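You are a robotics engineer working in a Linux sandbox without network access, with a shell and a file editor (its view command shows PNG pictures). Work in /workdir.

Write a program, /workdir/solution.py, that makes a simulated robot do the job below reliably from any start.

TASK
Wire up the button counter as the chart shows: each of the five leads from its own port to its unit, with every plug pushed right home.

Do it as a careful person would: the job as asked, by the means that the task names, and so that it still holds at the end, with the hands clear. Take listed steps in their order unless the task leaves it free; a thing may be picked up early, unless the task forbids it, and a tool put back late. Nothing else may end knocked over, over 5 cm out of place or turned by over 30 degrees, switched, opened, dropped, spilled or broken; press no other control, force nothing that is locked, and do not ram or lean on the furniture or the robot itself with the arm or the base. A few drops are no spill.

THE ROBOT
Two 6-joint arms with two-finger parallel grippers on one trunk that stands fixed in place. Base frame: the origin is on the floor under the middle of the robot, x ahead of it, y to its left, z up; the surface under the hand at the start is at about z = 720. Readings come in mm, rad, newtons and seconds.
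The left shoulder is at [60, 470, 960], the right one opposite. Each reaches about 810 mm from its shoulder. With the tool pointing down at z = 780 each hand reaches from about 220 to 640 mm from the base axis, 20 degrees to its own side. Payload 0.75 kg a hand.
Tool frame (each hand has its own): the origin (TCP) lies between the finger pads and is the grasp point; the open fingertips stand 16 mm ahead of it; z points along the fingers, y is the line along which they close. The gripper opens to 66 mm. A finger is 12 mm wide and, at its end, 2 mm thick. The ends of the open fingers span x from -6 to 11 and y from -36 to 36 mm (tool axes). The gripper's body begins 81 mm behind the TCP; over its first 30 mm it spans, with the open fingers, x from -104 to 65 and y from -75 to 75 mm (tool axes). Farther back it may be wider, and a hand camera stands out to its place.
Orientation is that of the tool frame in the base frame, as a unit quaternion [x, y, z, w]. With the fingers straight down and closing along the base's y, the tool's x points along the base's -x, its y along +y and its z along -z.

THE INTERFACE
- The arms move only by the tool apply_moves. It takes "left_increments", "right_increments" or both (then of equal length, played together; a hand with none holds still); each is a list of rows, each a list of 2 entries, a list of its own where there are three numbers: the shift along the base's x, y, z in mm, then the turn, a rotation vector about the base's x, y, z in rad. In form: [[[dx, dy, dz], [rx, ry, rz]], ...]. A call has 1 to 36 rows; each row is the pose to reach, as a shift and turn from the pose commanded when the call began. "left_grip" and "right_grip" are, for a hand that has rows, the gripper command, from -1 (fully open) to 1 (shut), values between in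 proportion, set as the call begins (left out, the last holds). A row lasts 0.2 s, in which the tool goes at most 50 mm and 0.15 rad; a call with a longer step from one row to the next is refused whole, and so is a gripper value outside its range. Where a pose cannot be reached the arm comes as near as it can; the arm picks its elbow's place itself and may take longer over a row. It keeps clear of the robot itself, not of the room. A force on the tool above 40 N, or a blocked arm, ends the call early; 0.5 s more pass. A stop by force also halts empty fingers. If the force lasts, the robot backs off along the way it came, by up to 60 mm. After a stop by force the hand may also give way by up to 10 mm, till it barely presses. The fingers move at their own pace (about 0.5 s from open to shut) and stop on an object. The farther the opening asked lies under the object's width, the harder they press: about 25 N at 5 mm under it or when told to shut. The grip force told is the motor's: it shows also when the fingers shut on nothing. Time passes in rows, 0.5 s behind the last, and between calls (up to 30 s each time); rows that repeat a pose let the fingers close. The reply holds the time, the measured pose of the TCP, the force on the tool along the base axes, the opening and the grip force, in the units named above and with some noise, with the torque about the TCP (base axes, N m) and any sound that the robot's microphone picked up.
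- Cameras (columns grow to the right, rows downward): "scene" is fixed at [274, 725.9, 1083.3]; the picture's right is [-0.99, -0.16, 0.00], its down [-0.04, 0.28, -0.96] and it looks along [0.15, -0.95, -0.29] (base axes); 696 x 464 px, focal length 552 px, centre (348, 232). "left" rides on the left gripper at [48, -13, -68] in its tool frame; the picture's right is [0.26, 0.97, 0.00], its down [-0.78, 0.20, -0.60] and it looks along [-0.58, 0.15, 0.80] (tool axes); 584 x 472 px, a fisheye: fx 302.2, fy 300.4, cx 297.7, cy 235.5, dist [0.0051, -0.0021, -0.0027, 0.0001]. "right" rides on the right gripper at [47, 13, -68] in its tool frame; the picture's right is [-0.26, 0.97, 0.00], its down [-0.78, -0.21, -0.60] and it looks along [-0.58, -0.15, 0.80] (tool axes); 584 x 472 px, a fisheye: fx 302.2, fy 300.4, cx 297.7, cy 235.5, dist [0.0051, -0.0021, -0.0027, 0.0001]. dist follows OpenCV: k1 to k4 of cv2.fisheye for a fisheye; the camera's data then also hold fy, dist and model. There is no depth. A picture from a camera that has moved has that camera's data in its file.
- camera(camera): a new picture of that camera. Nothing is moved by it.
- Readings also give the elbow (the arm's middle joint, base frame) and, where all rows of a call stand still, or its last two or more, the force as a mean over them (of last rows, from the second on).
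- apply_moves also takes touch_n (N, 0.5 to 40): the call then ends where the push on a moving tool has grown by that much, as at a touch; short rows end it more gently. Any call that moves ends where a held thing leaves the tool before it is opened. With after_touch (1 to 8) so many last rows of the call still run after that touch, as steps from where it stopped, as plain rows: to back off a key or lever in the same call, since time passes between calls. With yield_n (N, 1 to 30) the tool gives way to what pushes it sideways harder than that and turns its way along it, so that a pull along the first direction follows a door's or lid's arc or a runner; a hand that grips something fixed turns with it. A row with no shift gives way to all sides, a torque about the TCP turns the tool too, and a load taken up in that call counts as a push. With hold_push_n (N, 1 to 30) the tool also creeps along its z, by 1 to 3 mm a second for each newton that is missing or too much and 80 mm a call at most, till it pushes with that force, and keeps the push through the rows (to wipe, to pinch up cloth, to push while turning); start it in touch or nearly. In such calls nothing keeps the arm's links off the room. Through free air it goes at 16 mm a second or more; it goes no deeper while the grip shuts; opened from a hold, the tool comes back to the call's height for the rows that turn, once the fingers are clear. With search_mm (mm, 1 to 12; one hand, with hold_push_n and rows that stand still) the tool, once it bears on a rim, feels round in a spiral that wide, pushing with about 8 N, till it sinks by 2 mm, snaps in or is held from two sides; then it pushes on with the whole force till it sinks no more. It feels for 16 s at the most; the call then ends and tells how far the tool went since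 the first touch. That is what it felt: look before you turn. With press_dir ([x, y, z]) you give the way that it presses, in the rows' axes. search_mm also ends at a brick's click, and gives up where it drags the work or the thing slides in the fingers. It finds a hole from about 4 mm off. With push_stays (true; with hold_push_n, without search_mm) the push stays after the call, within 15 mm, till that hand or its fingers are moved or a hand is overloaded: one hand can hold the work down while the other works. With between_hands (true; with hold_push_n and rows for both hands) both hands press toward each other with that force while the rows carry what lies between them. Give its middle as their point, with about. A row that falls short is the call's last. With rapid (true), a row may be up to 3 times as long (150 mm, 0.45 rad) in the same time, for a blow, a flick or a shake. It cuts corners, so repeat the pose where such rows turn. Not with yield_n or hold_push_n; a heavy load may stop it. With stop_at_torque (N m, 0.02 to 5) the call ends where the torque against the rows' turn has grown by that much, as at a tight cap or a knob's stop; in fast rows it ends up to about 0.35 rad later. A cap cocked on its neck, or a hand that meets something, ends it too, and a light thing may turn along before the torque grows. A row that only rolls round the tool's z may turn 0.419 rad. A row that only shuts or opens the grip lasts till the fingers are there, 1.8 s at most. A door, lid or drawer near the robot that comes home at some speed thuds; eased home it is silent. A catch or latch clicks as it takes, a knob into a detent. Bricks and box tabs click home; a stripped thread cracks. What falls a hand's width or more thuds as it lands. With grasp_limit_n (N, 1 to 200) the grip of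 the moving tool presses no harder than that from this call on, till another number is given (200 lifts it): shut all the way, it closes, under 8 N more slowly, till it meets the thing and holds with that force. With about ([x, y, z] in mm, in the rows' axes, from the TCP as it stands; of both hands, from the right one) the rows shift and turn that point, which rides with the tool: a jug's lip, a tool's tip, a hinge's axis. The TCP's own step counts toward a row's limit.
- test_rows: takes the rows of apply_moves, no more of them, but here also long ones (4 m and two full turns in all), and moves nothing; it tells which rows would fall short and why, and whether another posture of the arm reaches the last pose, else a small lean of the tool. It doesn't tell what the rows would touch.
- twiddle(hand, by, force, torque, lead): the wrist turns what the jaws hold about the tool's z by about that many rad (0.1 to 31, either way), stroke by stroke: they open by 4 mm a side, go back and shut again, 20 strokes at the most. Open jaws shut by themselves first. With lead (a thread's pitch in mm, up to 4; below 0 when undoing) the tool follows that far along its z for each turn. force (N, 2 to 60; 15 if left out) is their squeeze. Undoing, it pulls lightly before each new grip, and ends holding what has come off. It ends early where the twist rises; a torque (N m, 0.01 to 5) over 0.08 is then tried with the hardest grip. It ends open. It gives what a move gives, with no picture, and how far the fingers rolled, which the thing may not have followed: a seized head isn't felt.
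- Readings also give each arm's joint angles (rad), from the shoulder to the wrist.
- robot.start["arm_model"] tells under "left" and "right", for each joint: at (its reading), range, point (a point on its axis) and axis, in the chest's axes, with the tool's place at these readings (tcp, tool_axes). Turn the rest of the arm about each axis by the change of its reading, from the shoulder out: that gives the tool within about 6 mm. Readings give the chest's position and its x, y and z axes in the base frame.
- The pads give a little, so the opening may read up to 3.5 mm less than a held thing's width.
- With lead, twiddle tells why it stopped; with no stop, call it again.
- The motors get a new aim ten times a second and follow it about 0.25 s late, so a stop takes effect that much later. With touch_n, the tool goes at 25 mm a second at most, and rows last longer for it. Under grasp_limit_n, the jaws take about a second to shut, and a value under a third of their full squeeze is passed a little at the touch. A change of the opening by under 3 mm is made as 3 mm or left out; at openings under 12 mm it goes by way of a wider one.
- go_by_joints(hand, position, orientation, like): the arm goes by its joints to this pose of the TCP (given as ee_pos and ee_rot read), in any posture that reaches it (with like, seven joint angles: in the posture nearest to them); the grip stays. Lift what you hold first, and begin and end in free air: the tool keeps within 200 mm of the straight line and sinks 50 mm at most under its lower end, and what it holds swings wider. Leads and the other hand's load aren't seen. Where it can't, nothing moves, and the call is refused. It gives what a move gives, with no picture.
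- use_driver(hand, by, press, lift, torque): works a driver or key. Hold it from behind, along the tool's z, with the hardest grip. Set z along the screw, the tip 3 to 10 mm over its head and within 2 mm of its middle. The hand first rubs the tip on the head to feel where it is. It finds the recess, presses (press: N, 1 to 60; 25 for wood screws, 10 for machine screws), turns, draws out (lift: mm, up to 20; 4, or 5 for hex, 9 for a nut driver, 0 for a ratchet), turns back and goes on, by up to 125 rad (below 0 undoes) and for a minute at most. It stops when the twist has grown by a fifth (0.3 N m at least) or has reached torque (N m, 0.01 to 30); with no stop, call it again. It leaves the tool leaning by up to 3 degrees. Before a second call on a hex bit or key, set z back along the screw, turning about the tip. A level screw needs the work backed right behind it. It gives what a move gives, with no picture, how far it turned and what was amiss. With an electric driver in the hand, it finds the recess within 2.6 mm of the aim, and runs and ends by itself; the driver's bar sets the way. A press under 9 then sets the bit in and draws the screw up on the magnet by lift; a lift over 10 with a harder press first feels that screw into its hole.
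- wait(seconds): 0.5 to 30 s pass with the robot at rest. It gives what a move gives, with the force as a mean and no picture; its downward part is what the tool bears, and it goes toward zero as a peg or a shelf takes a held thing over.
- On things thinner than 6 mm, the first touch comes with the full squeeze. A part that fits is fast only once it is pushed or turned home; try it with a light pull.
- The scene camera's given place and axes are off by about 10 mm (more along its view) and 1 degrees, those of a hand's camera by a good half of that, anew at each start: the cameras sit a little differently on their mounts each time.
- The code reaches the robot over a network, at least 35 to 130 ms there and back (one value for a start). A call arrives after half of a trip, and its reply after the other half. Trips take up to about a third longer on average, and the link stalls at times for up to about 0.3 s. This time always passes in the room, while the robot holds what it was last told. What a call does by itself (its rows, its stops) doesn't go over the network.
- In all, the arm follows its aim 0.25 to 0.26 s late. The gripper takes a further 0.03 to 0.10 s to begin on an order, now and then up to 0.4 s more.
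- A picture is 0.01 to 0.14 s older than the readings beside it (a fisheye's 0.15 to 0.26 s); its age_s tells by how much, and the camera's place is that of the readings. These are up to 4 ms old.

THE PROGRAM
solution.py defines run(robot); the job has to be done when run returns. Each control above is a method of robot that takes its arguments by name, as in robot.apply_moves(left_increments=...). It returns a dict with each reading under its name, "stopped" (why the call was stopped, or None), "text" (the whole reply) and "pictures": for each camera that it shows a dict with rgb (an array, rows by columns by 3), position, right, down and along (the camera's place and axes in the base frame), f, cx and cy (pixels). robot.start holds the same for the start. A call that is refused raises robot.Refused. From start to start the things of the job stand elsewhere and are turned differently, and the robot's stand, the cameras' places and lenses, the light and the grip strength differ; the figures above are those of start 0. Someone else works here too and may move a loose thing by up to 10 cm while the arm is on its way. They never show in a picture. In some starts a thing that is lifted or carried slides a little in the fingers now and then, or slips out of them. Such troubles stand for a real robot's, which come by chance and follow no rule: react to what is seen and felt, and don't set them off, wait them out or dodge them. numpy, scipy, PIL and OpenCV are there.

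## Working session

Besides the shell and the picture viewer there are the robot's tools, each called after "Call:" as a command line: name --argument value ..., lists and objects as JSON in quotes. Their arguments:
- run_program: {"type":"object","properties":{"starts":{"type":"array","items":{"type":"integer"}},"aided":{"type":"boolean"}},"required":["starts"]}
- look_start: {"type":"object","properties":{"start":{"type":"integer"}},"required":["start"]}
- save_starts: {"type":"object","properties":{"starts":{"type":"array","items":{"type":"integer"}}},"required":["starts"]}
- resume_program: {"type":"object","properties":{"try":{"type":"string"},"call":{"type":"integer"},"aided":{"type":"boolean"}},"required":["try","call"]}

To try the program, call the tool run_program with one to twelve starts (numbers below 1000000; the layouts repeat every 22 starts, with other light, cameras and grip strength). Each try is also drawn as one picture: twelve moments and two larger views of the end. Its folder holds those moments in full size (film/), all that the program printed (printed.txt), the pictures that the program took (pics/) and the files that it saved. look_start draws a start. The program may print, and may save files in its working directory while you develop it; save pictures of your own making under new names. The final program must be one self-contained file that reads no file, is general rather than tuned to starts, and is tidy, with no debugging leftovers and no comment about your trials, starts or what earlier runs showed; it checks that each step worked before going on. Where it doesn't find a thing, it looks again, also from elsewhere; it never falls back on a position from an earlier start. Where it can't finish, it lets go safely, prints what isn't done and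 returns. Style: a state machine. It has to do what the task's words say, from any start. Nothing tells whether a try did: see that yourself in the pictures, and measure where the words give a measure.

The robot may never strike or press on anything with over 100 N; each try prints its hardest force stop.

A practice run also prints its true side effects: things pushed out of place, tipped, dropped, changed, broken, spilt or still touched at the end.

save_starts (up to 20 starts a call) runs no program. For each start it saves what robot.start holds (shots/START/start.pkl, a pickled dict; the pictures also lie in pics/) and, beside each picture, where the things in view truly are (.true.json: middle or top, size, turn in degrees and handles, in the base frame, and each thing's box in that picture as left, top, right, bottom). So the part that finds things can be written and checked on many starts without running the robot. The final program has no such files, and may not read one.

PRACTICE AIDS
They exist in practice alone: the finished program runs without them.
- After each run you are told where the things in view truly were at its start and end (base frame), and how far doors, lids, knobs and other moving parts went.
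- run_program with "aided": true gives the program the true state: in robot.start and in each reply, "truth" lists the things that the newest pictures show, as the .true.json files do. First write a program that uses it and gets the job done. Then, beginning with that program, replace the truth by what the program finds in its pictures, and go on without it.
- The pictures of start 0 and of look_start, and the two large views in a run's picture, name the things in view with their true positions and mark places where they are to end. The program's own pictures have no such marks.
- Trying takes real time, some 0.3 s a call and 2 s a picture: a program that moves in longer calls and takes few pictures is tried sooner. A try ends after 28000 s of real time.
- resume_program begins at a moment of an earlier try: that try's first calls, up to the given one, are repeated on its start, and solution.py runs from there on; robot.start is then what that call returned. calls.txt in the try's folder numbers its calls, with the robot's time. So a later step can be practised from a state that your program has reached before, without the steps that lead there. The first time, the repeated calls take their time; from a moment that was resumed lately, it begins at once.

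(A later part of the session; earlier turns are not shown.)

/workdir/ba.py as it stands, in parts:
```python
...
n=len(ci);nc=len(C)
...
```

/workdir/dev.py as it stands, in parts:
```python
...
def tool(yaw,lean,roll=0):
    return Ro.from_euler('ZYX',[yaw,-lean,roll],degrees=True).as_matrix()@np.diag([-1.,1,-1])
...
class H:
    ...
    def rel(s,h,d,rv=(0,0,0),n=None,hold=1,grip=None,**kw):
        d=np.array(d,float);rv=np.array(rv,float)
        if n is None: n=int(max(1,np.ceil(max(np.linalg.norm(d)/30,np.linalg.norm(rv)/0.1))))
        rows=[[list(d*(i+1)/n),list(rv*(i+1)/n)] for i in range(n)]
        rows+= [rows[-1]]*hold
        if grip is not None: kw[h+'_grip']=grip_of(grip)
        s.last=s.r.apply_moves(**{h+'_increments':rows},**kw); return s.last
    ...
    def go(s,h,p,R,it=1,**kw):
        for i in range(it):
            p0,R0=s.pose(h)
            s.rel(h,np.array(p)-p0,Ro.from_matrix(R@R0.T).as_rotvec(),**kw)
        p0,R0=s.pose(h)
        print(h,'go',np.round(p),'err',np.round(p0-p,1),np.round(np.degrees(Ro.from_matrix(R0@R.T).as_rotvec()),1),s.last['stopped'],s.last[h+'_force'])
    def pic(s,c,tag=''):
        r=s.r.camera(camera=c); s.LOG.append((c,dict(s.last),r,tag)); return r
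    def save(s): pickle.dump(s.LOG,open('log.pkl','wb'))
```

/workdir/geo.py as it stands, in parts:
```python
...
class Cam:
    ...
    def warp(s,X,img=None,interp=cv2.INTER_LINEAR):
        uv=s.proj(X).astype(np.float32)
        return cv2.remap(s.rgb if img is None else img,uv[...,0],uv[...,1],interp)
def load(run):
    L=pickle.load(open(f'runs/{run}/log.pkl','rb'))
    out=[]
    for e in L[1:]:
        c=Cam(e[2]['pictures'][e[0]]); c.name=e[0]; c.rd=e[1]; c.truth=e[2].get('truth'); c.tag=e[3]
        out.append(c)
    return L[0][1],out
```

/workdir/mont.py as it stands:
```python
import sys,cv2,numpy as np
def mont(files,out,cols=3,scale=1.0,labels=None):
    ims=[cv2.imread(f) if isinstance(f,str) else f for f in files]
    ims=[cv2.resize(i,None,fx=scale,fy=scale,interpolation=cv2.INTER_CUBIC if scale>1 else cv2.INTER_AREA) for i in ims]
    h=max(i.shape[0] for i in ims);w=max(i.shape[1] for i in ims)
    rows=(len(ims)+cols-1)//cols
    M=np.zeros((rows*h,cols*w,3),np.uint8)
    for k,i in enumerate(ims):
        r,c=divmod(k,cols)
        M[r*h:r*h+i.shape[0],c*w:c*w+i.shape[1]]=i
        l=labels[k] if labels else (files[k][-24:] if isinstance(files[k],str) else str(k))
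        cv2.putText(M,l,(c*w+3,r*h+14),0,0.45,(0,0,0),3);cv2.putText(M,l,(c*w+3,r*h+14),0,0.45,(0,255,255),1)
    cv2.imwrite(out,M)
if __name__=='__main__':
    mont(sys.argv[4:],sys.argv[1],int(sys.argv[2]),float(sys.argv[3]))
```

```bash
cd /workdir; cat > ortho.py <<'E'
from geo import *
import sys
run=sys.argv[1]
st,C=load(run); R,t,P,n=pickle.load(open(f'tmp/ba_{run}.pkl','rb')); masks=pickle.load(open(f'tmp/masks_{run}.pkl','rb'))
for i,c in enumerate(C): c.R=R[i];c.t=t[i];c.n=n[i]
Q=P[(P[:,0]<620)&(P[:,0]>520)&(P[:,2]>735)&(P[:,2]<790)]
rng=np.random.default_rng(0);best=None
for it in range(3000):
    q=Q[rng.choice(len(Q),3,replace=False)];nn=np.cross(q[1]-q[0],q[2]-q[0]);nn/=np.linalg.norm(nn)
    m=np.abs((Q-q[0])@nn)<0.7
    if best is None or m.sum()>best.sum(): best=m
q=Q[best];o=q.mean(0);U,S,V=np.linalg.svd(q-o);nn=V[2]*np.sign(V[2][0]);print(len(Q),best.sum(),o,nn*100)
d=(Q-o)@nn
for y in range(-450,330,30):
    m=(Q[:,1]>y)&(Q[:,1]<=y+30)
    if m.sum()>2: print(y,m.sum(),np.percentile(d[m],[25,50,75]))
ey=np.cross([0,0,1],nn);ey/=np.linalg.norm(ey);ez=np.cross(nn,ey)
ys=np.arange(450,-400,-0.25);zs=np.arange(50,-50,-0.25)
Y,Z=np.meshgrid(ys,zs);X=o+Y[...,None]*ey+Z[...,None]*ez
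acc=0;ws=1e-12
for c in C:
    if c.n<60: continue
    v=X-c.t;dist=np.linalg.norm(v,axis=-1);w=((v@nn)/dist/dist*150)**8*(c.warp(X,masks[c.name])>250)
    acc=acc+c.warp(X,interp=cv2.INTER_CUBIC)*w[...,None];ws=ws+w
im=(acc/ws[...,None]).astype(np.uint8)
cv2.imwrite('tmp/m.png',np.vstack([im[:,:1700],im[:,1700:]])[...,::-1])
pickle.dump((o,nn,ey,ez),open(f'tmp/pl_{run}.pkl','wb'))
E
time python3 ortho.py 006_start3
```

```text
161 160 [ 555.73 -190.76  760.19] [99.99 -1.68  0.26]
-420 11 [-0.29  0.07  0.15]
-390 28 [-0.27 -0.24 -0.1 ]
-360 4 [-0.15 -0.08 -0.08]
-300 9 [-0.12  0.    0.19]
-210 5 [-0.03 -0.01  0.09]
-180 11 [0.06 0.21 0.36]
-150 11 [-0.09  0.06  0.21]
-120 13 [0.02 0.11 0.22]
-90 12 [0.12 0.15 0.18]
-30 9 [0.02 0.04 0.24]
60 9 [-0.15 -0.04  0.05]
90 6 [-0.17 -0.06  0.02]
210 4 [-0.31 -0.25 -0.19]
240 7 [-0.33 -0.32 -0.07]
real	0m11.394s
user	0m10.351s
sys	0m1.444s
```

View /workdir/tmp/m.png

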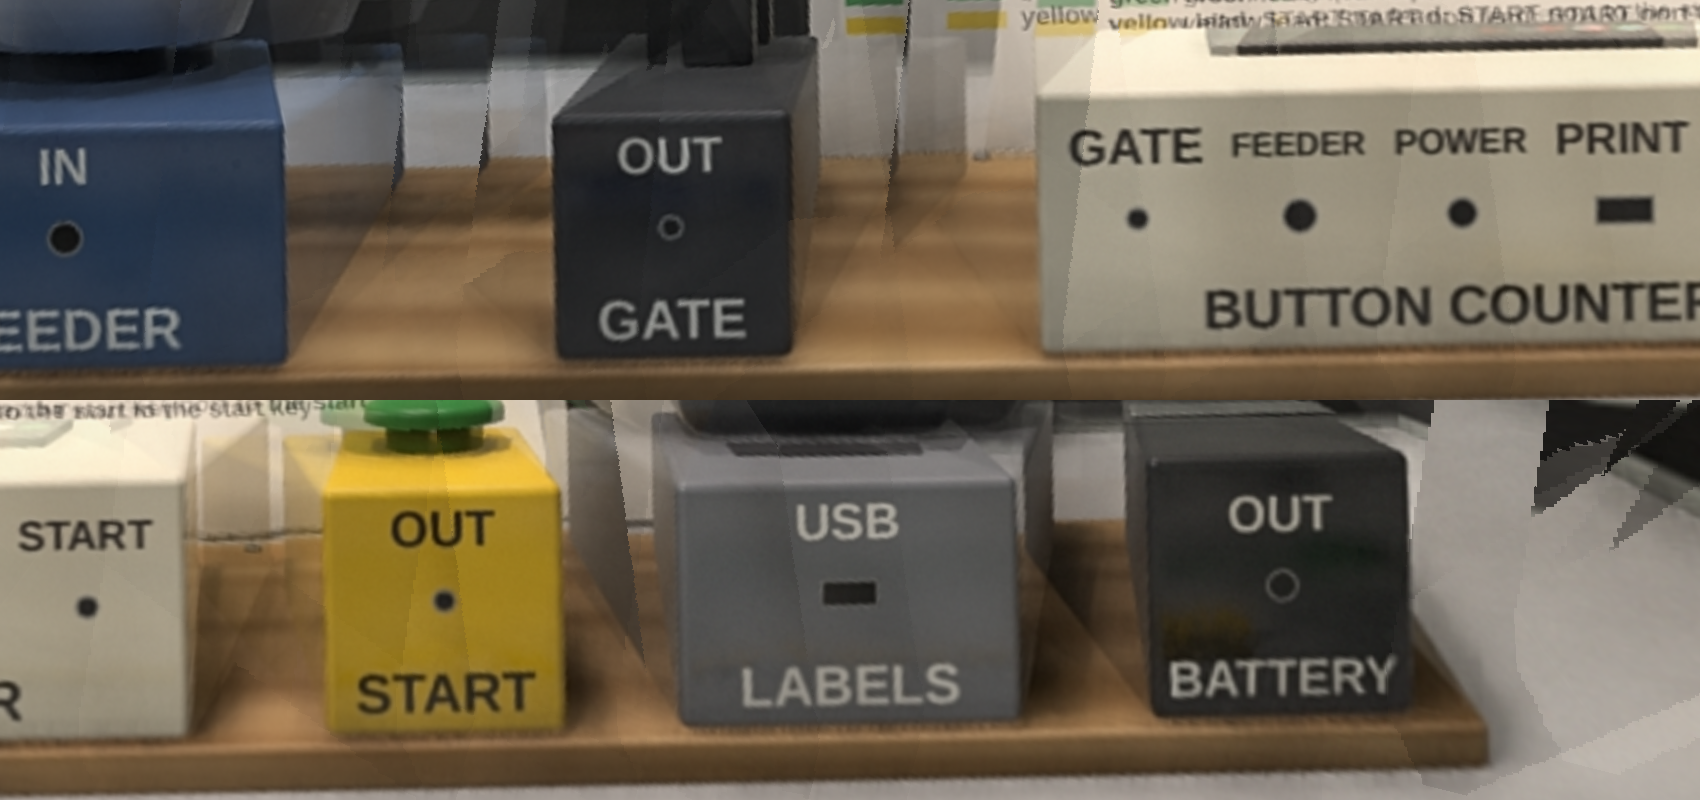

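```bash
cd /workdir; python3 ba.py 006_start13 | head -1; cat > ortho2.py <<'E'
from geo import *
import sys
def build(run,guess):
    st,C=load(run); R,t,P,n=pickle.load(open(f'tmp/ba_{run}.pkl','rb')); masks=pickle.load(open(f'tmp/masks_{run}.pkl','rb'))
    for i,c in enumerate(C): c.R=R[i];c.t=t[i];c.n=n[i];c.m=masks[c.name]
    return C,P
def ortho(C,ys,zs,pw=8,x=0):
    Y,Z=np.meshgrid(ys,zs);X=np.stack([Y*0+x,Y,Z],-1);acc=0;ws=1e-12
    for c in C:
        if c.n<60: continue
        v=X-c.t;dist=np.linalg.norm(v,axis=-1);w=(v[...,0]/dist/dist*150)**pw*(c.warp(X,c.m)>250)
        acc=acc+c.warp(X,interp=cv2.INTER_CUBIC)*w[...,None];ws=ws+w
    return (acc/ws[...,None]).astype(np.float32)
def xf(C,P,A,o,s=1):
    for c in C: c.R=A.T@c.R; c.t=s*A.T@(c.t-o)
    return s*(P-o)@A
if __name__=='__main__':
  for run in ['006_start3','006_start13']:
    C,P=build(run,0)
    Q=P[(P[:,0]<620)&(P[:,0]>500)&(P[:,2]>735)&(P[:,2]<790)]
    rng=np.random.default_rng(0);best=None
    for it in range(3000):
        q=Q[rng.choice(len(Q),3,replace=False)];nn=np.cross(q[1]-q[0],q[2]-q[0]);nn/=np.linalg.norm(nn)
        m=np.abs((Q-q[0])@nn)<0.7
        if best is None or m.sum()>best.sum(): best=m
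    q=Q[best];o=q.mean(0);nn=np.linalg.svd(q-o)[2][2];nn*=np.sign(nn[0])
    ey=np.cross([0,0,1],nn);ey/=np.linalg.norm(ey);A=np.array([nn,ey,np.cross(nn,ey)]).T
    P=xf(C,P,A,o)
    ys=np.arange(550,-400,-0.25);zs=np.arange(50,-50,-0.25)
    im=ortho(C,ys,zs); g=im.mean(2)
    if run=='006_start3':
        pts=np.array([(65,238),(670,227),(1137,218),(1299,215),(1462,212),(1624,210),(1787,207),(2143,201),(2550,193),(2982,185)],float)+[400,0]; g0=g;p0=pts.copy()
    else:
        pts=[]
        for p in p0.astype(int):
            r=cv2.matchTemplate(g,g0[p[1]-110:p[1]+125,p[0]-60:p[0]+60],cv2.TM_CCOEFF_NORMED)
            if not pts: pass
            pts.append(r)
        r=pts[4];k=np.unravel_index(r.argmax(),r.shape);sh=np.array([k[1]+60,k[0]+110])-p0[4];pp=[]
        for p,r in zip(p0,pts):
            e=(p+sh-[60,110]).astype(int);y0=max(0,e[1]-40);w=r[y0:e[1]+40,e[0]-50:e[0]+50];k=np.unravel_index(w.argmax(),w.shape);pp.append([k[1]+e[0]-50+60,k[0]+y0+110])
        pts=np.array(pp,float)
    W=np.c_[np.zeros(10),ys[0]-0.25*pts[:,0],zs[0]-0.25*pts[:,1]]
    sl=np.polyfit(W[:,1],W[:,2],1); a=np.arctan(sl[0]); s=160/np.linalg.norm(W[2]-W[6])
    A2=Ro.from_rotvec([a,0,0]).as_matrix(); P=xf(C,P,A2,W[2:7].mean(0),s)
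    print(run,'scale',s,'origin',o+A@W[4],(s*(W-W[2:7].mean(0))@A2)[:,1:].T)
    pickle.dump(([(c.R,c.t,c.n) for c in C],P),open(f'tmp/bf_{run}.pkl','wb'))
E
python3 ortho2.py; fc-list 2>/dev/null | head; find / -name "*.ttf" 2>/dev/null | head
```

```text
17 0.16333342553670732 0.874482109227872
006_start3 scale 0.98447442263012 origin [ 557.16 -106.27  757.19] [[ 343.84  194.91   79.95   40.07   -0.05  -39.92  -80.05 -167.68 -267.87 -374.21]
 [  -0.11   -0.09    0.06    0.08    0.1    -0.13   -0.11   -0.21   -0.05    0.01]]
006_start13 scale 1.014257979784899 origin [545.22 -99.34 771.27] [[ 344.29  194.94   79.82   40.27   -0.05  -39.86  -80.18 -167.66 -267.82 -374.82]
 [   0.54    0.34   -0.27    0.12    0.25    0.13   -0.24   -0.      0.2     0.64]]
```

```bash
cd /workdir; cat > ortho3.py <<'E'
from ortho2 import *
def getC(run):
    C,_=build(run,0); L,P=pickle.load(open(f'tmp/bf_{run}.pkl','rb'))
    for c,(R,t,n) in zip(C,L): c.R0,c.t0=None,None; c.R,c.t=R,t
    return C
if __name__=='__main__':
    C=getC('006_start3')
    ys=np.arange(420,-430,-0.125);zs=np.arange(45,-50,-0.125)
    im=ortho(C,ys,zs,pw=6); np.save('tmp/ortho.npy',im)
    v=np.clip(im,0,255).astype(np.uint8)[...,::-1].copy()
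    for y in range(420,-430,-10):
        u=int((420-y)*8); cv2.line(v,(u,0),(u,30 if y%50 else 60),(0,0,255),2)
        if y%50==0: cv2.putText(v,str(y),(u+4,70),0,1.2,(0,0,255),3)
    for z in range(40,-50,-10):
        for u in range(0,6800,40): cv2.line(v,(u,(45-z)*8),(u+4,(45-z)*8),(0,255,0),2)
    v=cv2.resize(np.vstack([v[:,:2267],v[:,2267:4534],v[:,4533:]]),None,fx=.7,fy=.7,interpolation=cv2.INTER_AREA)
    cv2.imwrite('tmp/m.png',v)
E
python3 ortho3.py
```

```text
(no output)
```

View /workdir/tmp/m.png

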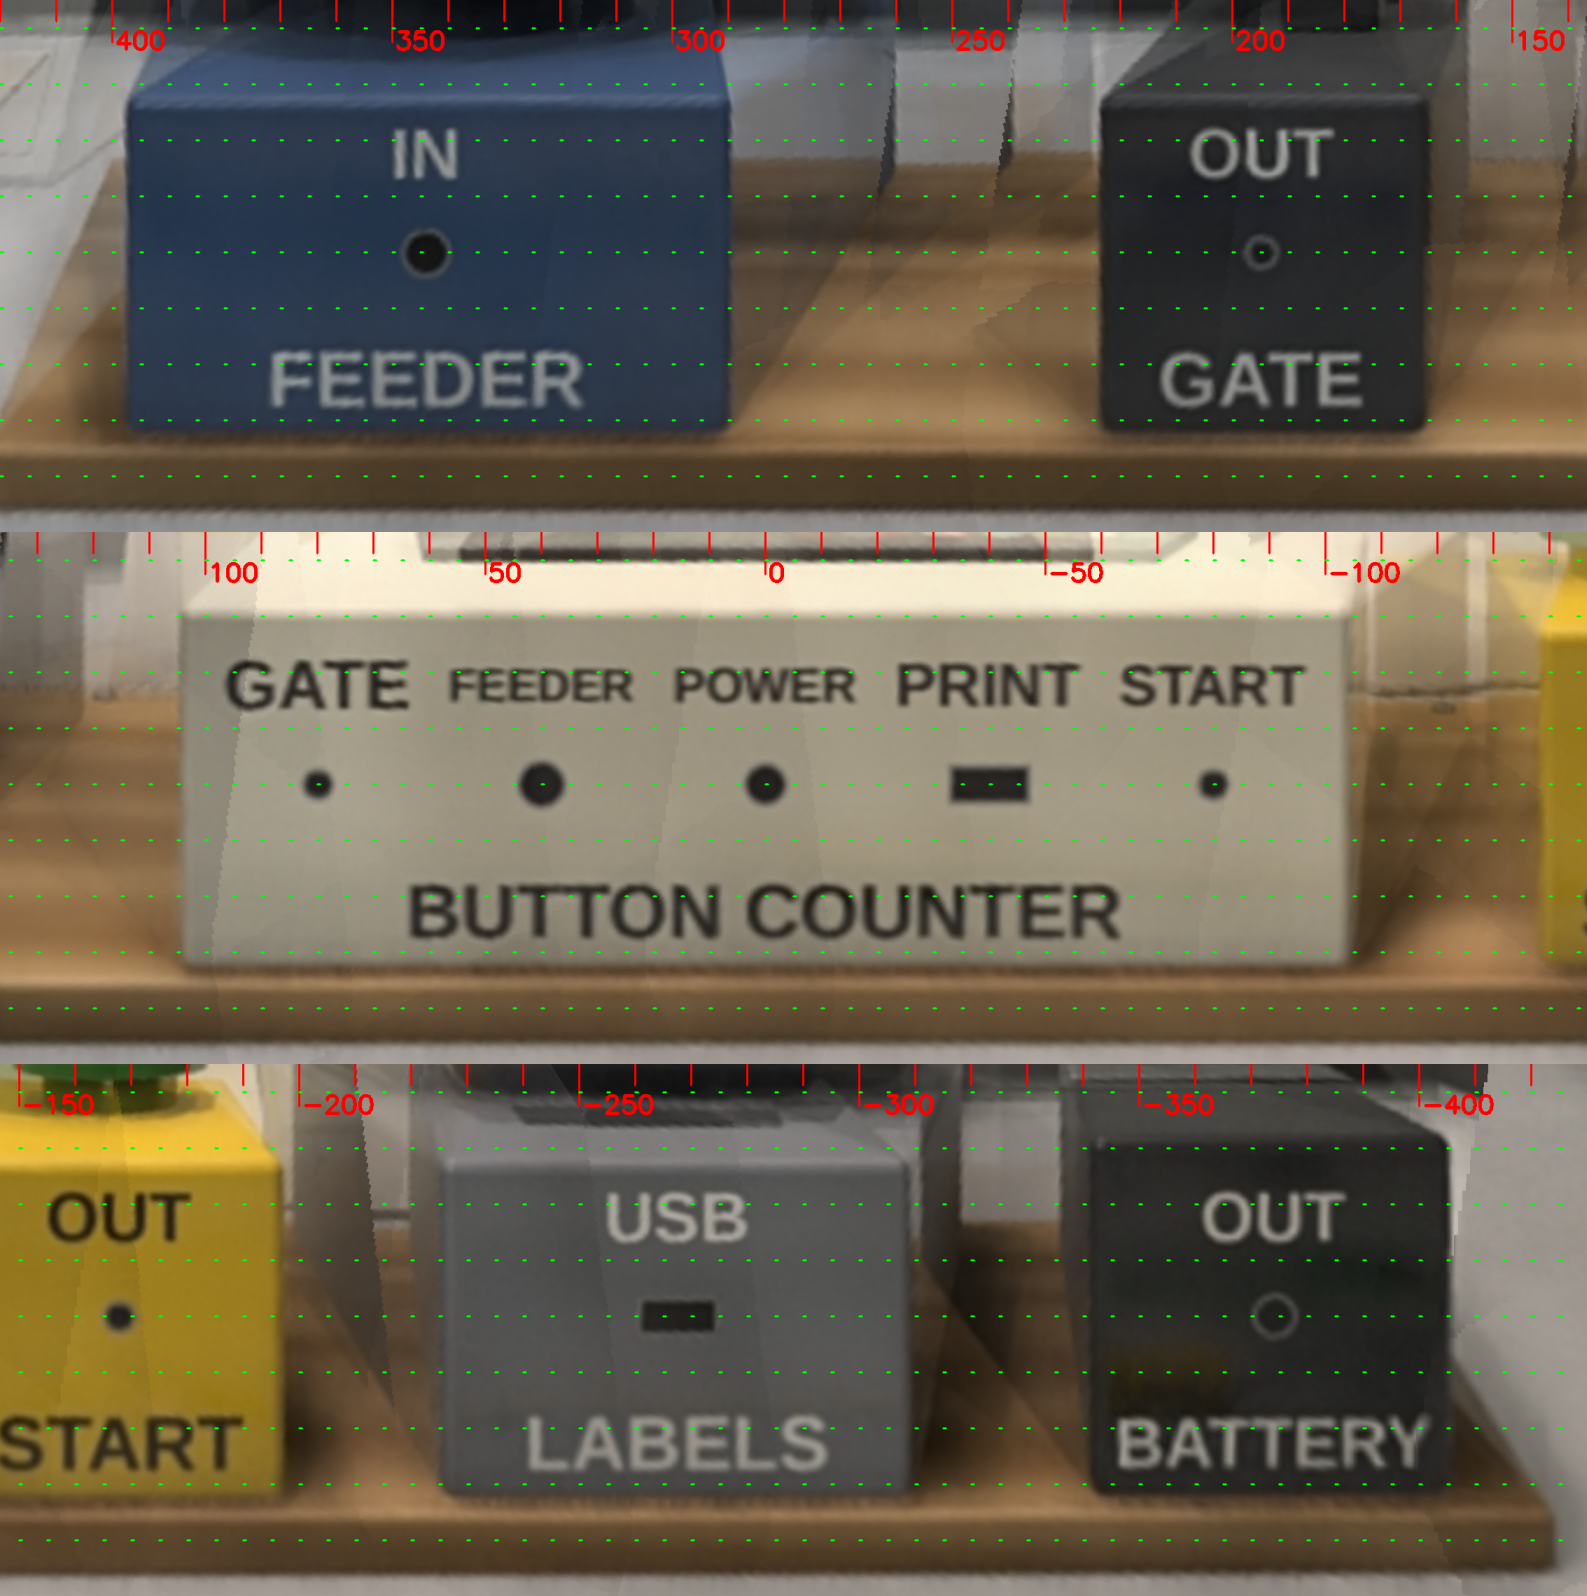

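```bash
cd /workdir; cat > font.py <<'E'
import numpy as np, cv2
from scipy.optimize import minimize
GL={
'A':(105,[[14,6,52,94,91,6],[30,33,75,33]]),
'B':(105,[[20,8,20,92,65,92,80,84,82,66,62,52,20,52],[62,52,84,42,88,26,80,13,62,8,20,8]]),
'C':(105,[[88,72,76,88,55,93,32,87,19,68,16,50,19,32,32,13,55,7,77,13,89,30]]),
'D':(105,[[20,8,20,92,52,92,76,83,88,62,88,38,76,17,52,8,20,8]]),
'E':(97,[[81,92,20,92,20,8,83,8],[20,51,76,51]]),
'F':(89,[[75,92,20,92,20,8],[20,48,73,48]]),
'G':(113,[[90,74,78,88,56,93,32,87,19,68,16,50,19,32,33,13,58,7,80,12,94,22,94,44,64,44]]),
'I':(40,[[20,8,20,92]]),
'L':(89,[[20,92,20,8,76,8]]),
'N':(105,[[19,8,19,92,27,92,78,8,86,8,86,92]]),
'O':(113,[[56,93,32,87,19,68,16,50,19,32,32,13,56,7,81,13,94,32,97,50,94,68,81,87,56,93]]),
'P':(97,[[20,8,20,92,60,92,77,85,82,68,77,51,60,43,20,43]]),
'R':(105,[[20,8,20,92,65,92,82,85,87,70,82,54,65,46,20,46],[62,46,88,8]]),
'S':(97,[[78,77,68,90,48,94,27,89,18,74,26,60,48,52,72,43,81,28,72,12,48,7,25,11,15,25]]),
'T':(89,[[10,92,79,92],[44,92,44,8]]),
'U':(105,[[19,92,19,36,26,15,52,7,79,15,86,36,86,92]]),
'W':(137,[[12,92,37,8,69,92,100,8,125,92]]),
'Y':(97,[[14,92,48,44,83,92],[48,44,48,8]]),
' ':(40,[])}
KERN={'AT':-11,'TA':-11,'TO':-3,'RY':-5}
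def layout(text,y,z,h,K=KERN,sx=1):
    xs=[];x=0
    for i,ch in enumerate(text):
        xs.append(x);x+=GL[ch][0]+K.get(text[i:i+2],0)
    out=[]
    for ch,x0 in zip(text,xs):
        if ch==' ':continue
        out.append([np.c_[y-(np.array(s[::2])+x0-x/2)*h/100*sx,z+(np.array(s[1::2])-50)*h/100] for s in GL[ch][1]])
    return out
def draw(strokes,Y,Z,w,soft):
    d=np.full(Y.shape,1e9)
    for s in strokes:
        for a,b in zip(s[:-1],s[1:]):
            v=b-a;t=np.clip(((Y-a[0])*v[0]+(Z-a[1])*v[1])/(v@v),0,1)
            d=np.minimum(d,np.hypot(Y-a[0]-t*v[0],Z-a[1]-t*v[1]))
    return 1/(1+np.exp((d-w/2)/soft))
W=[('IN',344,17.5,8.7,1),('FEEDER',344,-22.7,9.5,1),('OUT',195,17.5,8.7,1),('GATE',195,-22.7,9.5,1),('GATE',80,17.5,8.6,-1),('FEEDER',40,17.5,5.7,-1),('POWER',0,17.5,6,-1),('PRINT',-40,17.5,7.6,-1),('START',-80,17.5,7,-1),('BUTTON COUNTER',0,-22.7,9.5,-1),('OUT',-167.7,17.5,8.7,-1),('START',-167.7,-22.7,9.5,-1),('USB',-267.8,17.5,8.7,1),('LABELS',-267.8,-22.7,9.5,1),('OUT',-374.3,17.5,8.7,1),('BATTERY',-374.3,-22.7,8.5,1)]
if __name__=='__main__':
    im=np.load('tmp/ortho.npy').mean(2)[::2,::2]; ys=np.arange(420,-430,-0.25);zs=np.arange(45,-50,-0.25)
    vis=np.dstack([im]*3)
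    for text,y,z,h,pol in W:
        wd=sum(GL[c][0] for c in text)*h/200+1
        mu=np.abs(ys-y)<wd;mv=np.abs(zs-z)<h/2+1.5
        Y,Z=np.meshgrid(ys[mu],zs[mv]);g=im[np.ix_(mv,mu)]*pol
        def f(p):
            t=draw(sum(layout(text,*p[:3],sx=p[3]),[]),Y,Z,0.19*p[2],0.3);return -np.corrcoef(t.ravel(),g.ravel())[0,1]
        r=minimize(f,[y,z,h,1],method='Nelder-Mead',options=dict(initial_simplex=np.array([y,z,h,1])+np.vstack([np.zeros(4),np.diag([.3,.3,.2,.01])]),xatol=.003,fatol=1e-4))
        p=r.x;o=[]
        for L in layout(text,*p[:3],sx=p[3]):
            P=np.vstack(L);m=(Y[0]<P[:,0].max()+.12*h)&(Y[0]>P[:,0].min()-.12*h)
            q=minimize(lambda q:-np.corrcoef(draw([s+q for s in L],Y[:,m],Z[:,m],0.19*p[2],.3).ravel(),g[:,m].ravel())[0,1],[.05,.05],method='Nelder-Mead',options=dict(xatol=.01,fatol=1e-4,initial_simplex=[[0,0],[.2,0],[0,.2]]))
            o.append('%.2f,%.2f'%tuple(q.x))
        print(text,np.round(p,3),'hx %.3f'%(p[2]*p[3]),round(-r.fun,3),' '.join(o))
E
python3 font.py
```

```text
IN [344.08   17.553   8.337   1.04 ] hx 8.674 0.989 0.02,-0.02 -0.01,0.00
FEEDER [343.965 -22.72    9.622   1.002] hx 9.641 0.972 -0.02,-0.07 0.05,0.01 -0.04,0.02 -0.02,0.01 -0.12,0.02 0.05,-0.01
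OUT [194.807  17.64    8.569   0.991] hx 8.496 0.972 0.04,0.04 -0.05,-0.06 0.02,-0.01
GATE [194.799 -22.713   9.383   1.   ] hx 9.387 0.967 0.03,-0.04 -0.03,0.12 -0.06,-0.05 0.04,0.01
GATE [79.988 17.746  8.517  1.001] hx 8.524 0.939 0.01,-0.02 -0.03,0.09 -0.05,-0.04 0.04,-0.01
FEEDER [40.087 17.668  5.606  1.   ] hx 5.604 0.954 -0.04,0.01 -0.01,0.00 -0.04,0.02 -0.02,-0.00 -0.10,0.01 0.01,-0.05
POWER [ 0.111 17.634  5.943  1.002] hx 5.953 0.963 -0.03,-0.01 -0.04,0.04 0.02,-0.07 0.02,0.01 -0.04,-0.01
PRINT [-39.677  17.745   7.31    1.038] hx 7.590 0.978 -0.01,0.05 0.03,-0.02 -0.07,-0.03 0.02,-0.01 -0.02,0.00
START [-79.731  17.622   6.977   1.001] hx 6.981 0.963 -0.04,0.01 -0.05,0.01 0.07,0.07 0.09,-0.02 -0.17,-0.06
BUTTON COUNTER [  0.245 -22.77    9.361   1.003] hx 9.393 0.969 -0.04,0.04 0.06,-0.08 0.00,0.00 -0.07,-0.03 0.04,0.05 -0.03,-0.03 -0.05,0.04 0.01,0.03 -0.03,-0.09 -0.00,-0.02 -0.01,-0.04 0.06,-0.00 -0.01,-0.04
OUT [-167.735   17.642    8.597    0.987] hx 8.485 0.973 0.03,0.06 -0.03,-0.07 0.01,-0.03
START [-167.877  -22.774    9.399    0.997] hx 9.375 0.965 0.02,0.00 -0.02,-0.04 -0.03,0.13 0.02,-0.05 -0.01,0.00
USB [-267.429   17.649    8.576    0.99 ] hx 8.488 0.969 -0.02,-0.08 0.04,0.03 -0.00,0.02
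LABELS [-267.45   -22.643    9.316    1.005] hx 9.361 0.972 -0.03,-0.02 0.01,0.09 0.03,-0.02 -0.05,-0.02 -0.01,0.03 -0.01,-0.02
OUT [-373.933   17.706    8.571    0.985] hx 8.446 0.982 0.03,0.04 -0.04,-0.06 0.04,-0.02
BATTERY [-373.934  -22.625    8.444    0.999] hx 8.438 0.966 -0.01,-0.08 0.06,0.10 -0.05,-0.06 -0.12,-0.02 0.04,0.01 0.05,0.01 -0.03,0.21
```

```bash
cd /workdir; python3 - <<'E'
import cv2,numpy as np
from mont import mont
ims=[]
for f in ['runs/005_start3/pics/004_right.png','runs/005_start3/pics/018_right.png','shots/1/pics/000_left.png','runs/005_start3/pics/010_right.png']:
    i=cv2.imread(f); i=((i/255.)**0.5*255).astype(np.uint8)[90:400,110:500]; ims.append(i)
mont(ims,'tmp/m.png',2,2.4)
E
```

```text
(no output)
```

View /workdir/tmp/m.png

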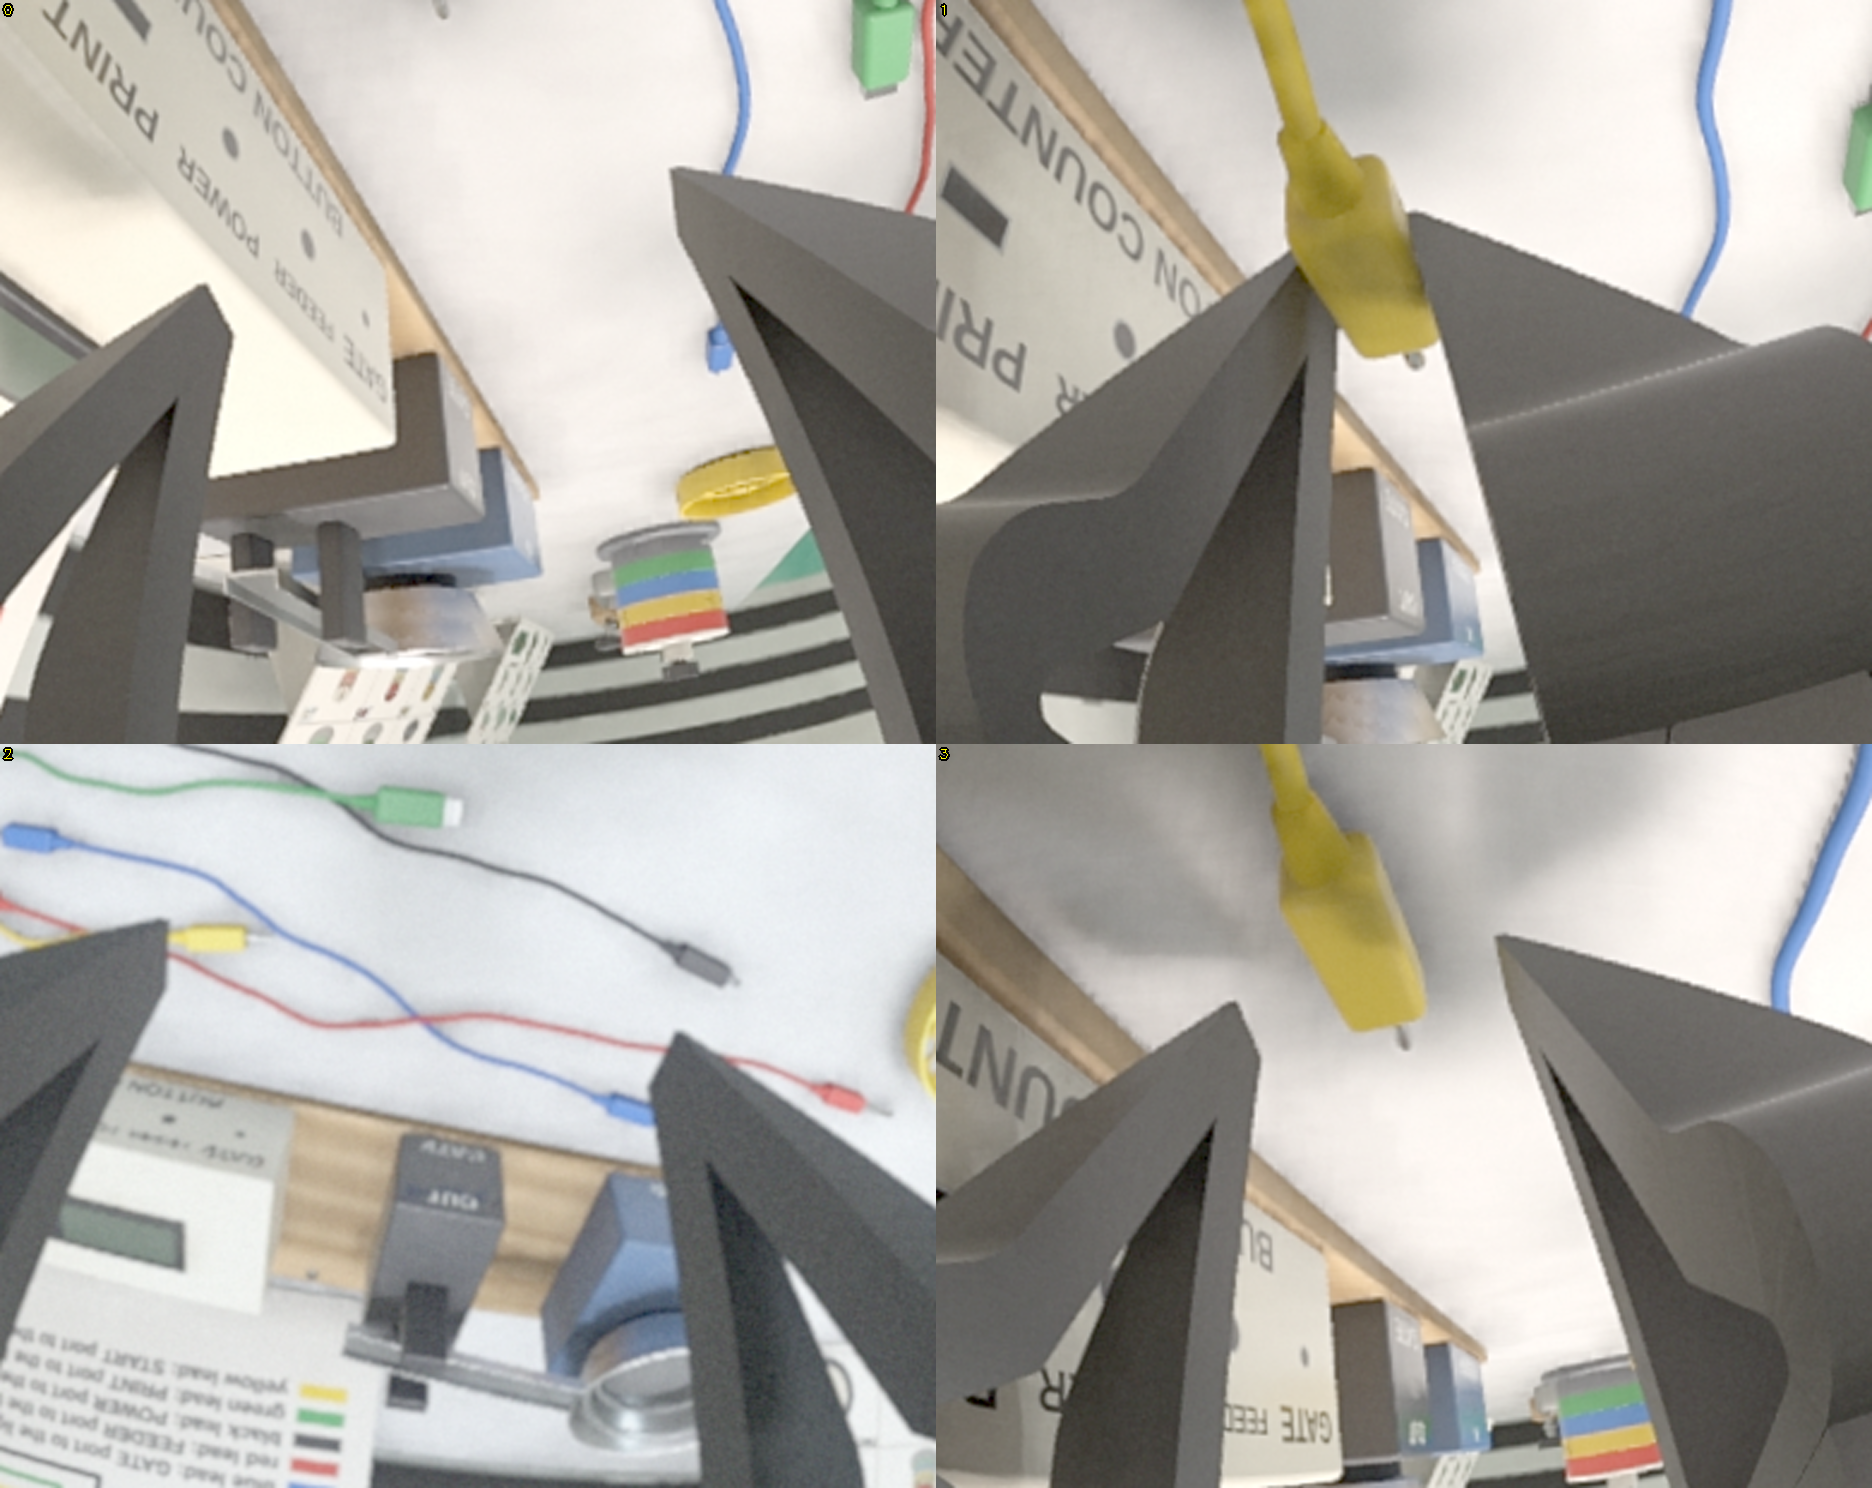

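```bash
cd /workdir; sed -i "s/^np.set_printoptions.*/&\nimport builtins\ndef print(*a,**k):\n    with open('log.txt','a') as f: builtins.print(*a,file=f,**k)/" dev.py; cat > solution.py <<'E'
import sys; sys.path.insert(0,'/workdir')
from dev import *
def run(robot):
    a=H(robot)
    rng=np.random.default_rng(int(robot.start['left_ee_pos'][1]*10)%1000)
    a.go('left',[380,300,950],tool(0,15))
    for h,sg,ys in [('right',-1,[-400,-300,-200,-100,-30]),('left',1,[300,220,140,60,0])]:
        a.go(h,[330,sg*220,830],tool(0,-20),hold=2)
        for w in [66,40,20,0]:
            a.rel(h,[0,0,0],grip=w,hold=2); a.pic(h,'finger')
        a.rel(h,[0,0,30],grip=66)
        for y in ys:
            a.go(h,[rng.uniform(400,440),y,rng.uniform(780,840)],tool(rng.uniform(-15,15),rng.uniform(20,32)),1,hold=2); a.pic(h,'board')
        y=ys[1]
        for d in [(0,0,0),(0,0,-15),(0,0,0),(0,15,0),(0,0,0),(15,0,0),(0,0,0)]:
            a.go(h,np.array([430,y,800])+d,tool(0,25),1,hold=2); a.pic(h,'small')
        for y,yaw in ([(-100,75),(-250,90),(-250,45),(-200,-45),(-250,-80),(-300,-90)] if sg<0 else [(200,-80),(250,-90),(200,-45),(150,45),(150,80),(200,90)]):
            a.go(h,[430,y,810],tool(yaw,22),1,hold=2); a.pic(h,'side')
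        a.go(h,[380,sg*350,950],tool(0,15))
    a.save()
E
```

```text
(no output)
```

Call:
run_program --starts '[1,5,9,10,14,17]' --aided true

```text
start 1: the program ran to its end; ended at 104 s after 95 calls; force stops 0; side effects: none; picture: runs/007_start1/film.png
truly, at the start (base frame, mm): blue lead middle [460.0, 15.0, 722.0]; blue plug middle [507.0, 194.0, 726.0], turned -6.0 degrees; blue plug middle [417.0, -164.0, 726.0], turned 178.0 degrees; red lead middle [472.0, 60.0, 723.0]; red plug middle [466.0, 332.0, 726.0], turned -3.0 degrees; red plug middle [453.0, -209.0, 726.0], turned 171.0 degrees; black lead middle [359.0, -104.0, 722.0]; black plug middle [411.0, 195.0, 726.0], turned -10.0 degrees; black plug middle [306.0, -404.0, 726.0], turned 170.0 degrees; green lead middle [381.0, -212.0, 723.0]; green plug middle [370.0, 31.0, 727.0], turned 6.0 degrees; green plug middle [383.0, -455.0, 726.0], turned -180.0 degrees; yellow lead middle [479.0, -223.0, 724.0]; yellow plug middle [455.0, -49.0, 726.0], turned 10.0 degrees; yellow plug middle [499.0, -398.0, 726.0], turned -173.0 degrees; new sieve middle [387.0, 390.0, 733.0], turned -90.0 degrees
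truly, at the end (base frame, mm): blue lead middle [460.0, 15.0, 722.0]; blue plug middle [507.0, 194.0, 726.0], turned -6.0 degrees; blue plug middle [417.0, -164.0, 726.0], turned 178.0 degrees; red lead middle [472.0, 60.0, 723.0]; red plug middle [466.0, 332.0, 726.0], turned -3.0 degrees; red plug middle [453.0, -209.0, 726.0], turned 171.0 degrees; black lead middle [359.0, -104.0, 722.0]; black plug middle [411.0, 195.0, 726.0], turned -10.0 degrees; black plug middle [306.0, -404.0, 726.0], turned 170.0 degrees; green lead middle [381.0, -212.0, 723.0]; green plug middle [370.0, 31.0, 727.0], turned 6.0 degrees; green plug middle [383.0, -455.0, 726.0], turned -180.0 degrees; yellow lead middle [479.0, -223.0, 724.0]; yellow plug middle [455.0, -49.0, 726.0], turned 10.0 degrees; yellow plug middle [499.0, -398.0, 726.0], turned -173.0 degrees; new sieve middle [387.0, 390.0, 733.0], turned -90.0 degrees

start 5: the program ran to its end; ended at 103 s after 95 calls; force stops 0; side effects: none; picture: runs/007_start5/film.png
truly, at the start (base frame, mm): blue lead middle [406.0, 168.0, 722.0]; blue plug middle [417.0, 354.0, 726.0], turned -4.0 degrees; blue plug middle [394.0, -17.0, 726.0], turned 176.0 degrees; red lead middle [301.0, -24.0, 722.0]; red plug middle [283.0, 249.0, 726.0], turned 4.0 degrees; red plug middle [320.0, -297.0, 726.0], turned -176.0 degrees; black lead middle [355.0, -30.0, 722.0]; black plug middle [344.0, 273.0, 726.0], turned 2.0 degrees; black plug middle [366.0, -334.0, 726.0], turned -178.0 degrees; green lead middle [413.0, -156.0, 722.0]; green plug middle [433.0, 87.0, 726.0], turned -9.0 degrees; green plug middle [399.0, -399.0, 726.0], turned 176.0 degrees; yellow lead middle [439.0, -247.0, 722.0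]; yellow plug middle [438.0, -71.0, 726.0], turned 2.0 degrees; yellow plug middle [440.0, -423.0, 726.0], turned -179.0 degrees
truly, at the end (base frame, mm): blue lead middle [406.0, 168.0, 722.0]; blue plug middle [417.0, 354.0, 726.0], turned -4.0 degrees; blue plug middle [394.0, -17.0, 726.0], turned 176.0 degrees; red lead middle [301.0, -24.0, 722.0]; red plug middle [283.0, 249.0, 726.0], turned 4.0 degrees; red plug middle [320.0, -297.0, 726.0], turned -176.0 degrees; black lead middle [355.0, -30.0, 722.0]; black plug middle [344.0, 273.0, 726.0], turned 2.0 degrees; black plug middle [366.0, -334.0, 726.0], turned -178.0 degrees; green lead middle [413.0, -156.0, 722.0]; green plug middle [433.0, 87.0, 726.0], turned -9.0 degrees; green plug middle [399.0, -399.0, 726.0], turned 176.0 degrees; yellow lead middle [439.0, -247.0, 722.0]; yellow plug middle [438.0, -71.0, 726.0], turned 2.0 degrees; yellow plug middle [440.0, -423.0, 726.0], turned -179.0 degrees; new sieve middle [337.0, 440.0, 733.0], turned -90.0 degrees

start 9: the program ran to its end; ended at 103 s after 95 calls; force stops 0; side effects: none; picture: runs/007_start9/film.png
truly, at the start (base frame, mm): blue lead middle [406.0, 164.0, 722.0]; blue plug middle [432.0, 348.0, 726.0], turned -8.0 degrees; blue plug middle [379.0, -20.0, 726.0], turned 172.0 degrees; red lead middle [290.0, -35.0, 722.0]; red plug middle [295.0, 239.0, 726.0], turned -1.0 degrees; red plug middle [285.0, -309.0, 726.0], turned 179.0 degrees; black lead middle [342.0, -112.0, 722.0]; black plug middle [367.0, 191.0, 726.0], turned -5.0 degrees; black plug middle [317.0, -415.0, 726.0], turned 175.0 degrees; green lead middle [418.0, -40.0, 722.0]; green plug middle [458.0, 200.0, 726.0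], turned -10.0 degrees; green plug middle [377.0, -281.0, 726.0], turned 170.0 degrees; yellow lead middle [445.0, -100.0, 722.0]; yellow plug middle [465.0, 75.0, 726.0], turned -7.0 degrees; yellow plug middle [425.0, -275.0, 726.0], turned 173.0 degrees
truly, at the end (base frame, mm): blue lead middle [406.0, 164.0, 722.0]; blue plug middle [432.0, 348.0, 726.0], turned -8.0 degrees; blue plug middle [379.0, -20.0, 726.0], turned 172.0 degrees; red lead middle [290.0, -35.0, 722.0]; red plug middle [295.0, 239.0, 726.0], turned -1.0 degrees; red plug middle [285.0, -309.0, 726.0], turned 179.0 degrees; black lead middle [342.0, -112.0, 722.0]; black plug middle [367.0, 191.0, 726.0], turned -5.0 degrees; black plug middle [317.0, -415.0, 726.0], turned 175.0 degrees; green lead middle [418.0, -40.0, 722.0]; green plug middle [458.0, 200.0, 726.0], turned -10.0 degrees; green plug middle [377.0, -281.0, 726.0], turned 170.0 degrees; yellow lead middle [445.0, -100.0, 722.0]; yellow plug middle [465.0, 75.0, 726.0], turned -7.0 degrees; yellow plug middle [425.0, -275.0, 726.0], turned 173.0 degrees; new sieve middle [337.0, 440.0, 733.0], turned -90.0 degrees

start 10: the program ran to its end; ended at 107 s after 95 calls; force stops 0; side effects: none; picture: runs/007_start10/film.png
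truly, at the start (base frame, mm): blue lead middle [395.0, 4.0, 722.0]; blue plug middle [412.0, 190.0, 726.0], turned -5.0 degrees; blue plug middle [377.0, -181.0, 726.0], turned 175.0 degrees; red lead middle [268.0, 30.0, 723.0]; red plug middle [235.0, 302.0, 726.0], turned 8.0 degrees; red plug middle [276.0, -242.0, 726.0], turned 171.0 degrees; black lead middle [299.0, -180.0, 724.0]; black plug middle [274.0, 120.0, 726.0], turned 9.0 degrees; black plug middle [341.0, -480.0, 726.0], turned -173.0 degrees; green lead middle [323.0, -82.0, 722.0]; green plug middle [357.0, 158.0, 726.0], turned -7.0 degrees; green plug middle [291.0, -323.0, 726.0], turned 179.0 degrees; yellow lead middle [407.0, -203.0, 722.0]; yellow plug middle [442.0, -31.0, 726.0], turned -12.0 degrees; yellow plug middle [371.0, -375.0, 726.0], turned 168.0 degrees; new sieve middle [337.0, 440.0, 733.0], turned -90.0 degrees
truly, at the end (base frame, mm): blue lead middle [395.0, 4.0, 722.0]; blue plug middle [412.0, 190.0, 726.0], turned -5.0 degrees; blue plug middle [377.0, -181.0, 726.0], turned 175.0 degrees; red lead middle [268.0, 30.0, 723.0]; red plug middle [235.0, 302.0, 726.0], turned 8.0 degrees; red plug middle [276.0, -242.0, 726.0], turned 171.0 degrees; black lead middle [299.0, -180.0, 724.0]; black plug middle [274.0, 120.0, 726.0], turned 9.0 degrees; black plug middle [341.0, -480.0, 726.0], turned -173.0 degrees; green lead middle [323.0, -82.0, 722.0]; green plug middle [357.0, 158.0, 726.0], turned -7.0 degrees; green plug middle [291.0, -323.0, 726.0], turned 179.0 degrees; yellow lead middle [407.0, -203.0, 722.0]; yellow plug middle [442.0, -31.0, 726.0], turned -12.0 degrees; yellow plug middle [371.0, -375.0, 726.0], turned 168.0 degrees; new sieve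 middle [337.0, 440.0, 733.0], turned -90.0 degrees

start 14: the program ran to its end; ended at 102 s after 95 calls; force stops 0; side effects: none; picture: runs/007_start14/film.png
truly, at the start (base frame, mm): blue lead middle [403.0, 15.0, 722.0]; blue plug middle [374.0, 197.0, 726.0], turned 15.0 degrees; blue plug middle [385.0, -168.0, 726.0], turned 166.0 degrees; red lead middle [338.0, -37.0, 722.0]; red plug middle [324.0, 237.0, 726.0], turned 4.0 degrees; red plug middle [372.0, -308.0, 726.0], turned -164.0 degrees; black lead middle [359.0, -186.0, 722.0]; black plug middle [361.0, 116.0, 726.0], turned -2.0 degrees; black plug middle [366.0, -488.0, 726.0], turned -173.0 degrees; green lead middle [301.0, -198.0, 722.0]; green plug middle [243.0, 31.0, 726.0], turned 32.0 degrees; green plug middle [291.0, -438.0, 726.0], turned 175.0 degrees; yellow lead middle [431.0, -231.0, 722.0]; yellow plug middle [464.0, -58.0, 726.0], turned -11.0 degrees; yellow plug middle [397.0, -403.0, 726.0], turned 169.0 degrees; new sieve middle [337.0, 390.0, 733.0], turned -90.0 degrees
truly, at the end (base frame, mm): blue lead middle [403.0, 15.0, 722.0]; blue plug middle [374.0, 197.0, 726.0], turned 15.0 degrees; blue plug middle [385.0, -168.0, 726.0], turned 166.0 degrees; red lead middle [338.0, -37.0, 722.0]; red plug middle [324.0, 237.0, 726.0], turned 4.0 degrees; red plug middle [372.0, -308.0, 726.0], turned -164.0 degrees; black lead middle [359.0, -186.0, 722.0]; black plug middle [361.0, 116.0, 726.0], turned -2.0 degrees; black plug middle [366.0, -488.0, 726.0], turned -173.0 degrees; green lead middle [301.0, -198.0, 722.0]; green plug middle [243.0, 31.0, 726.0], turned 32.0 degrees; green plug middle [291.0, -438.0, 726.0], turned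 175.0 degrees; yellow lead middle [431.0, -231.0, 722.0]; yellow plug middle [464.0, -58.0, 726.0], turned -11.0 degrees; yellow plug middle [397.0, -403.0, 726.0], turned 169.0 degrees; new sieve middle [337.0, 390.0, 733.0], turned -90.0 degrees

start 17: the program ran to its end; ended at 106 s after 95 calls; force stops 0; side effects: none; picture: runs/007_start17/film.png
truly, at the start (base frame, mm): blue lead middle [380.0, 24.0, 722.0]; blue plug middle [380.0, 210.0, 726.0], turned 0.0 degrees; blue plug middle [380.0, -162.0, 726.0], turned 180.0 degrees; red lead middle [305.0, -79.0, 722.0]; red plug middle [319.0, 195.0, 726.0], turned -3.0 degrees; red plug middle [291.0, -353.0, 726.0], turned 177.0 degrees; black lead middle [239.0, -76.0, 722.0]; black plug middle [223.0, 227.0, 726.0], turned 3.0 degrees; black plug middle [255.0, -379.0, 726.0], turned -177.0 degrees; green lead middle [369.0, -238.0, 722.0]; green plug middle [366.0, 6.0, 726.0], turned 1.0 degrees; green plug middle [372.0, -481.0, 726.0], turned -179.0 degrees; yellow lead middle [443.0, -84.0, 722.0]; yellow plug middle [462.0, 91.0, 726.0], turned -6.0 degrees; yellow plug middle [423.0, -259.0, 726.0], turned 174.0 degrees
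truly, at the end (base frame, mm): blue lead middle [380.0, 24.0, 722.0]; blue plug middle [380.0, 210.0, 726.0], turned 0.0 degrees; blue plug middle [380.0, -162.0, 726.0], turned 180.0 degrees; red lead middle [305.0, -79.0, 722.0]; red plug middle [319.0, 195.0, 726.0], turned -3.0 degrees; red plug middle [291.0, -353.0, 726.0], turned 177.0 degrees; black lead middle [239.0, -76.0, 722.0]; black plug middle [223.0, 227.0, 726.0], turned 3.0 degrees; black plug middle [255.0, -379.0, 726.0], turned -177.0 degrees; green lead middle [369.0, -238.0, 722.0]; green plug middle [366.0, 6.0, 726.0], turned 1.0 degrees; green plug middle [372.0, -481.0, 726.0], turned -179.0 degrees; yellow lead middle [443.0, -84.0, 722.0]; yellow plug middle [462.0, 91.0, 726.0], turned -6.0 degrees; yellow plug middle [423.0, -259.0, 726.0], turned 174.0 degrees; new sieve middle [337.0, 440.0, 733.0], turned -90.0 degrees
```

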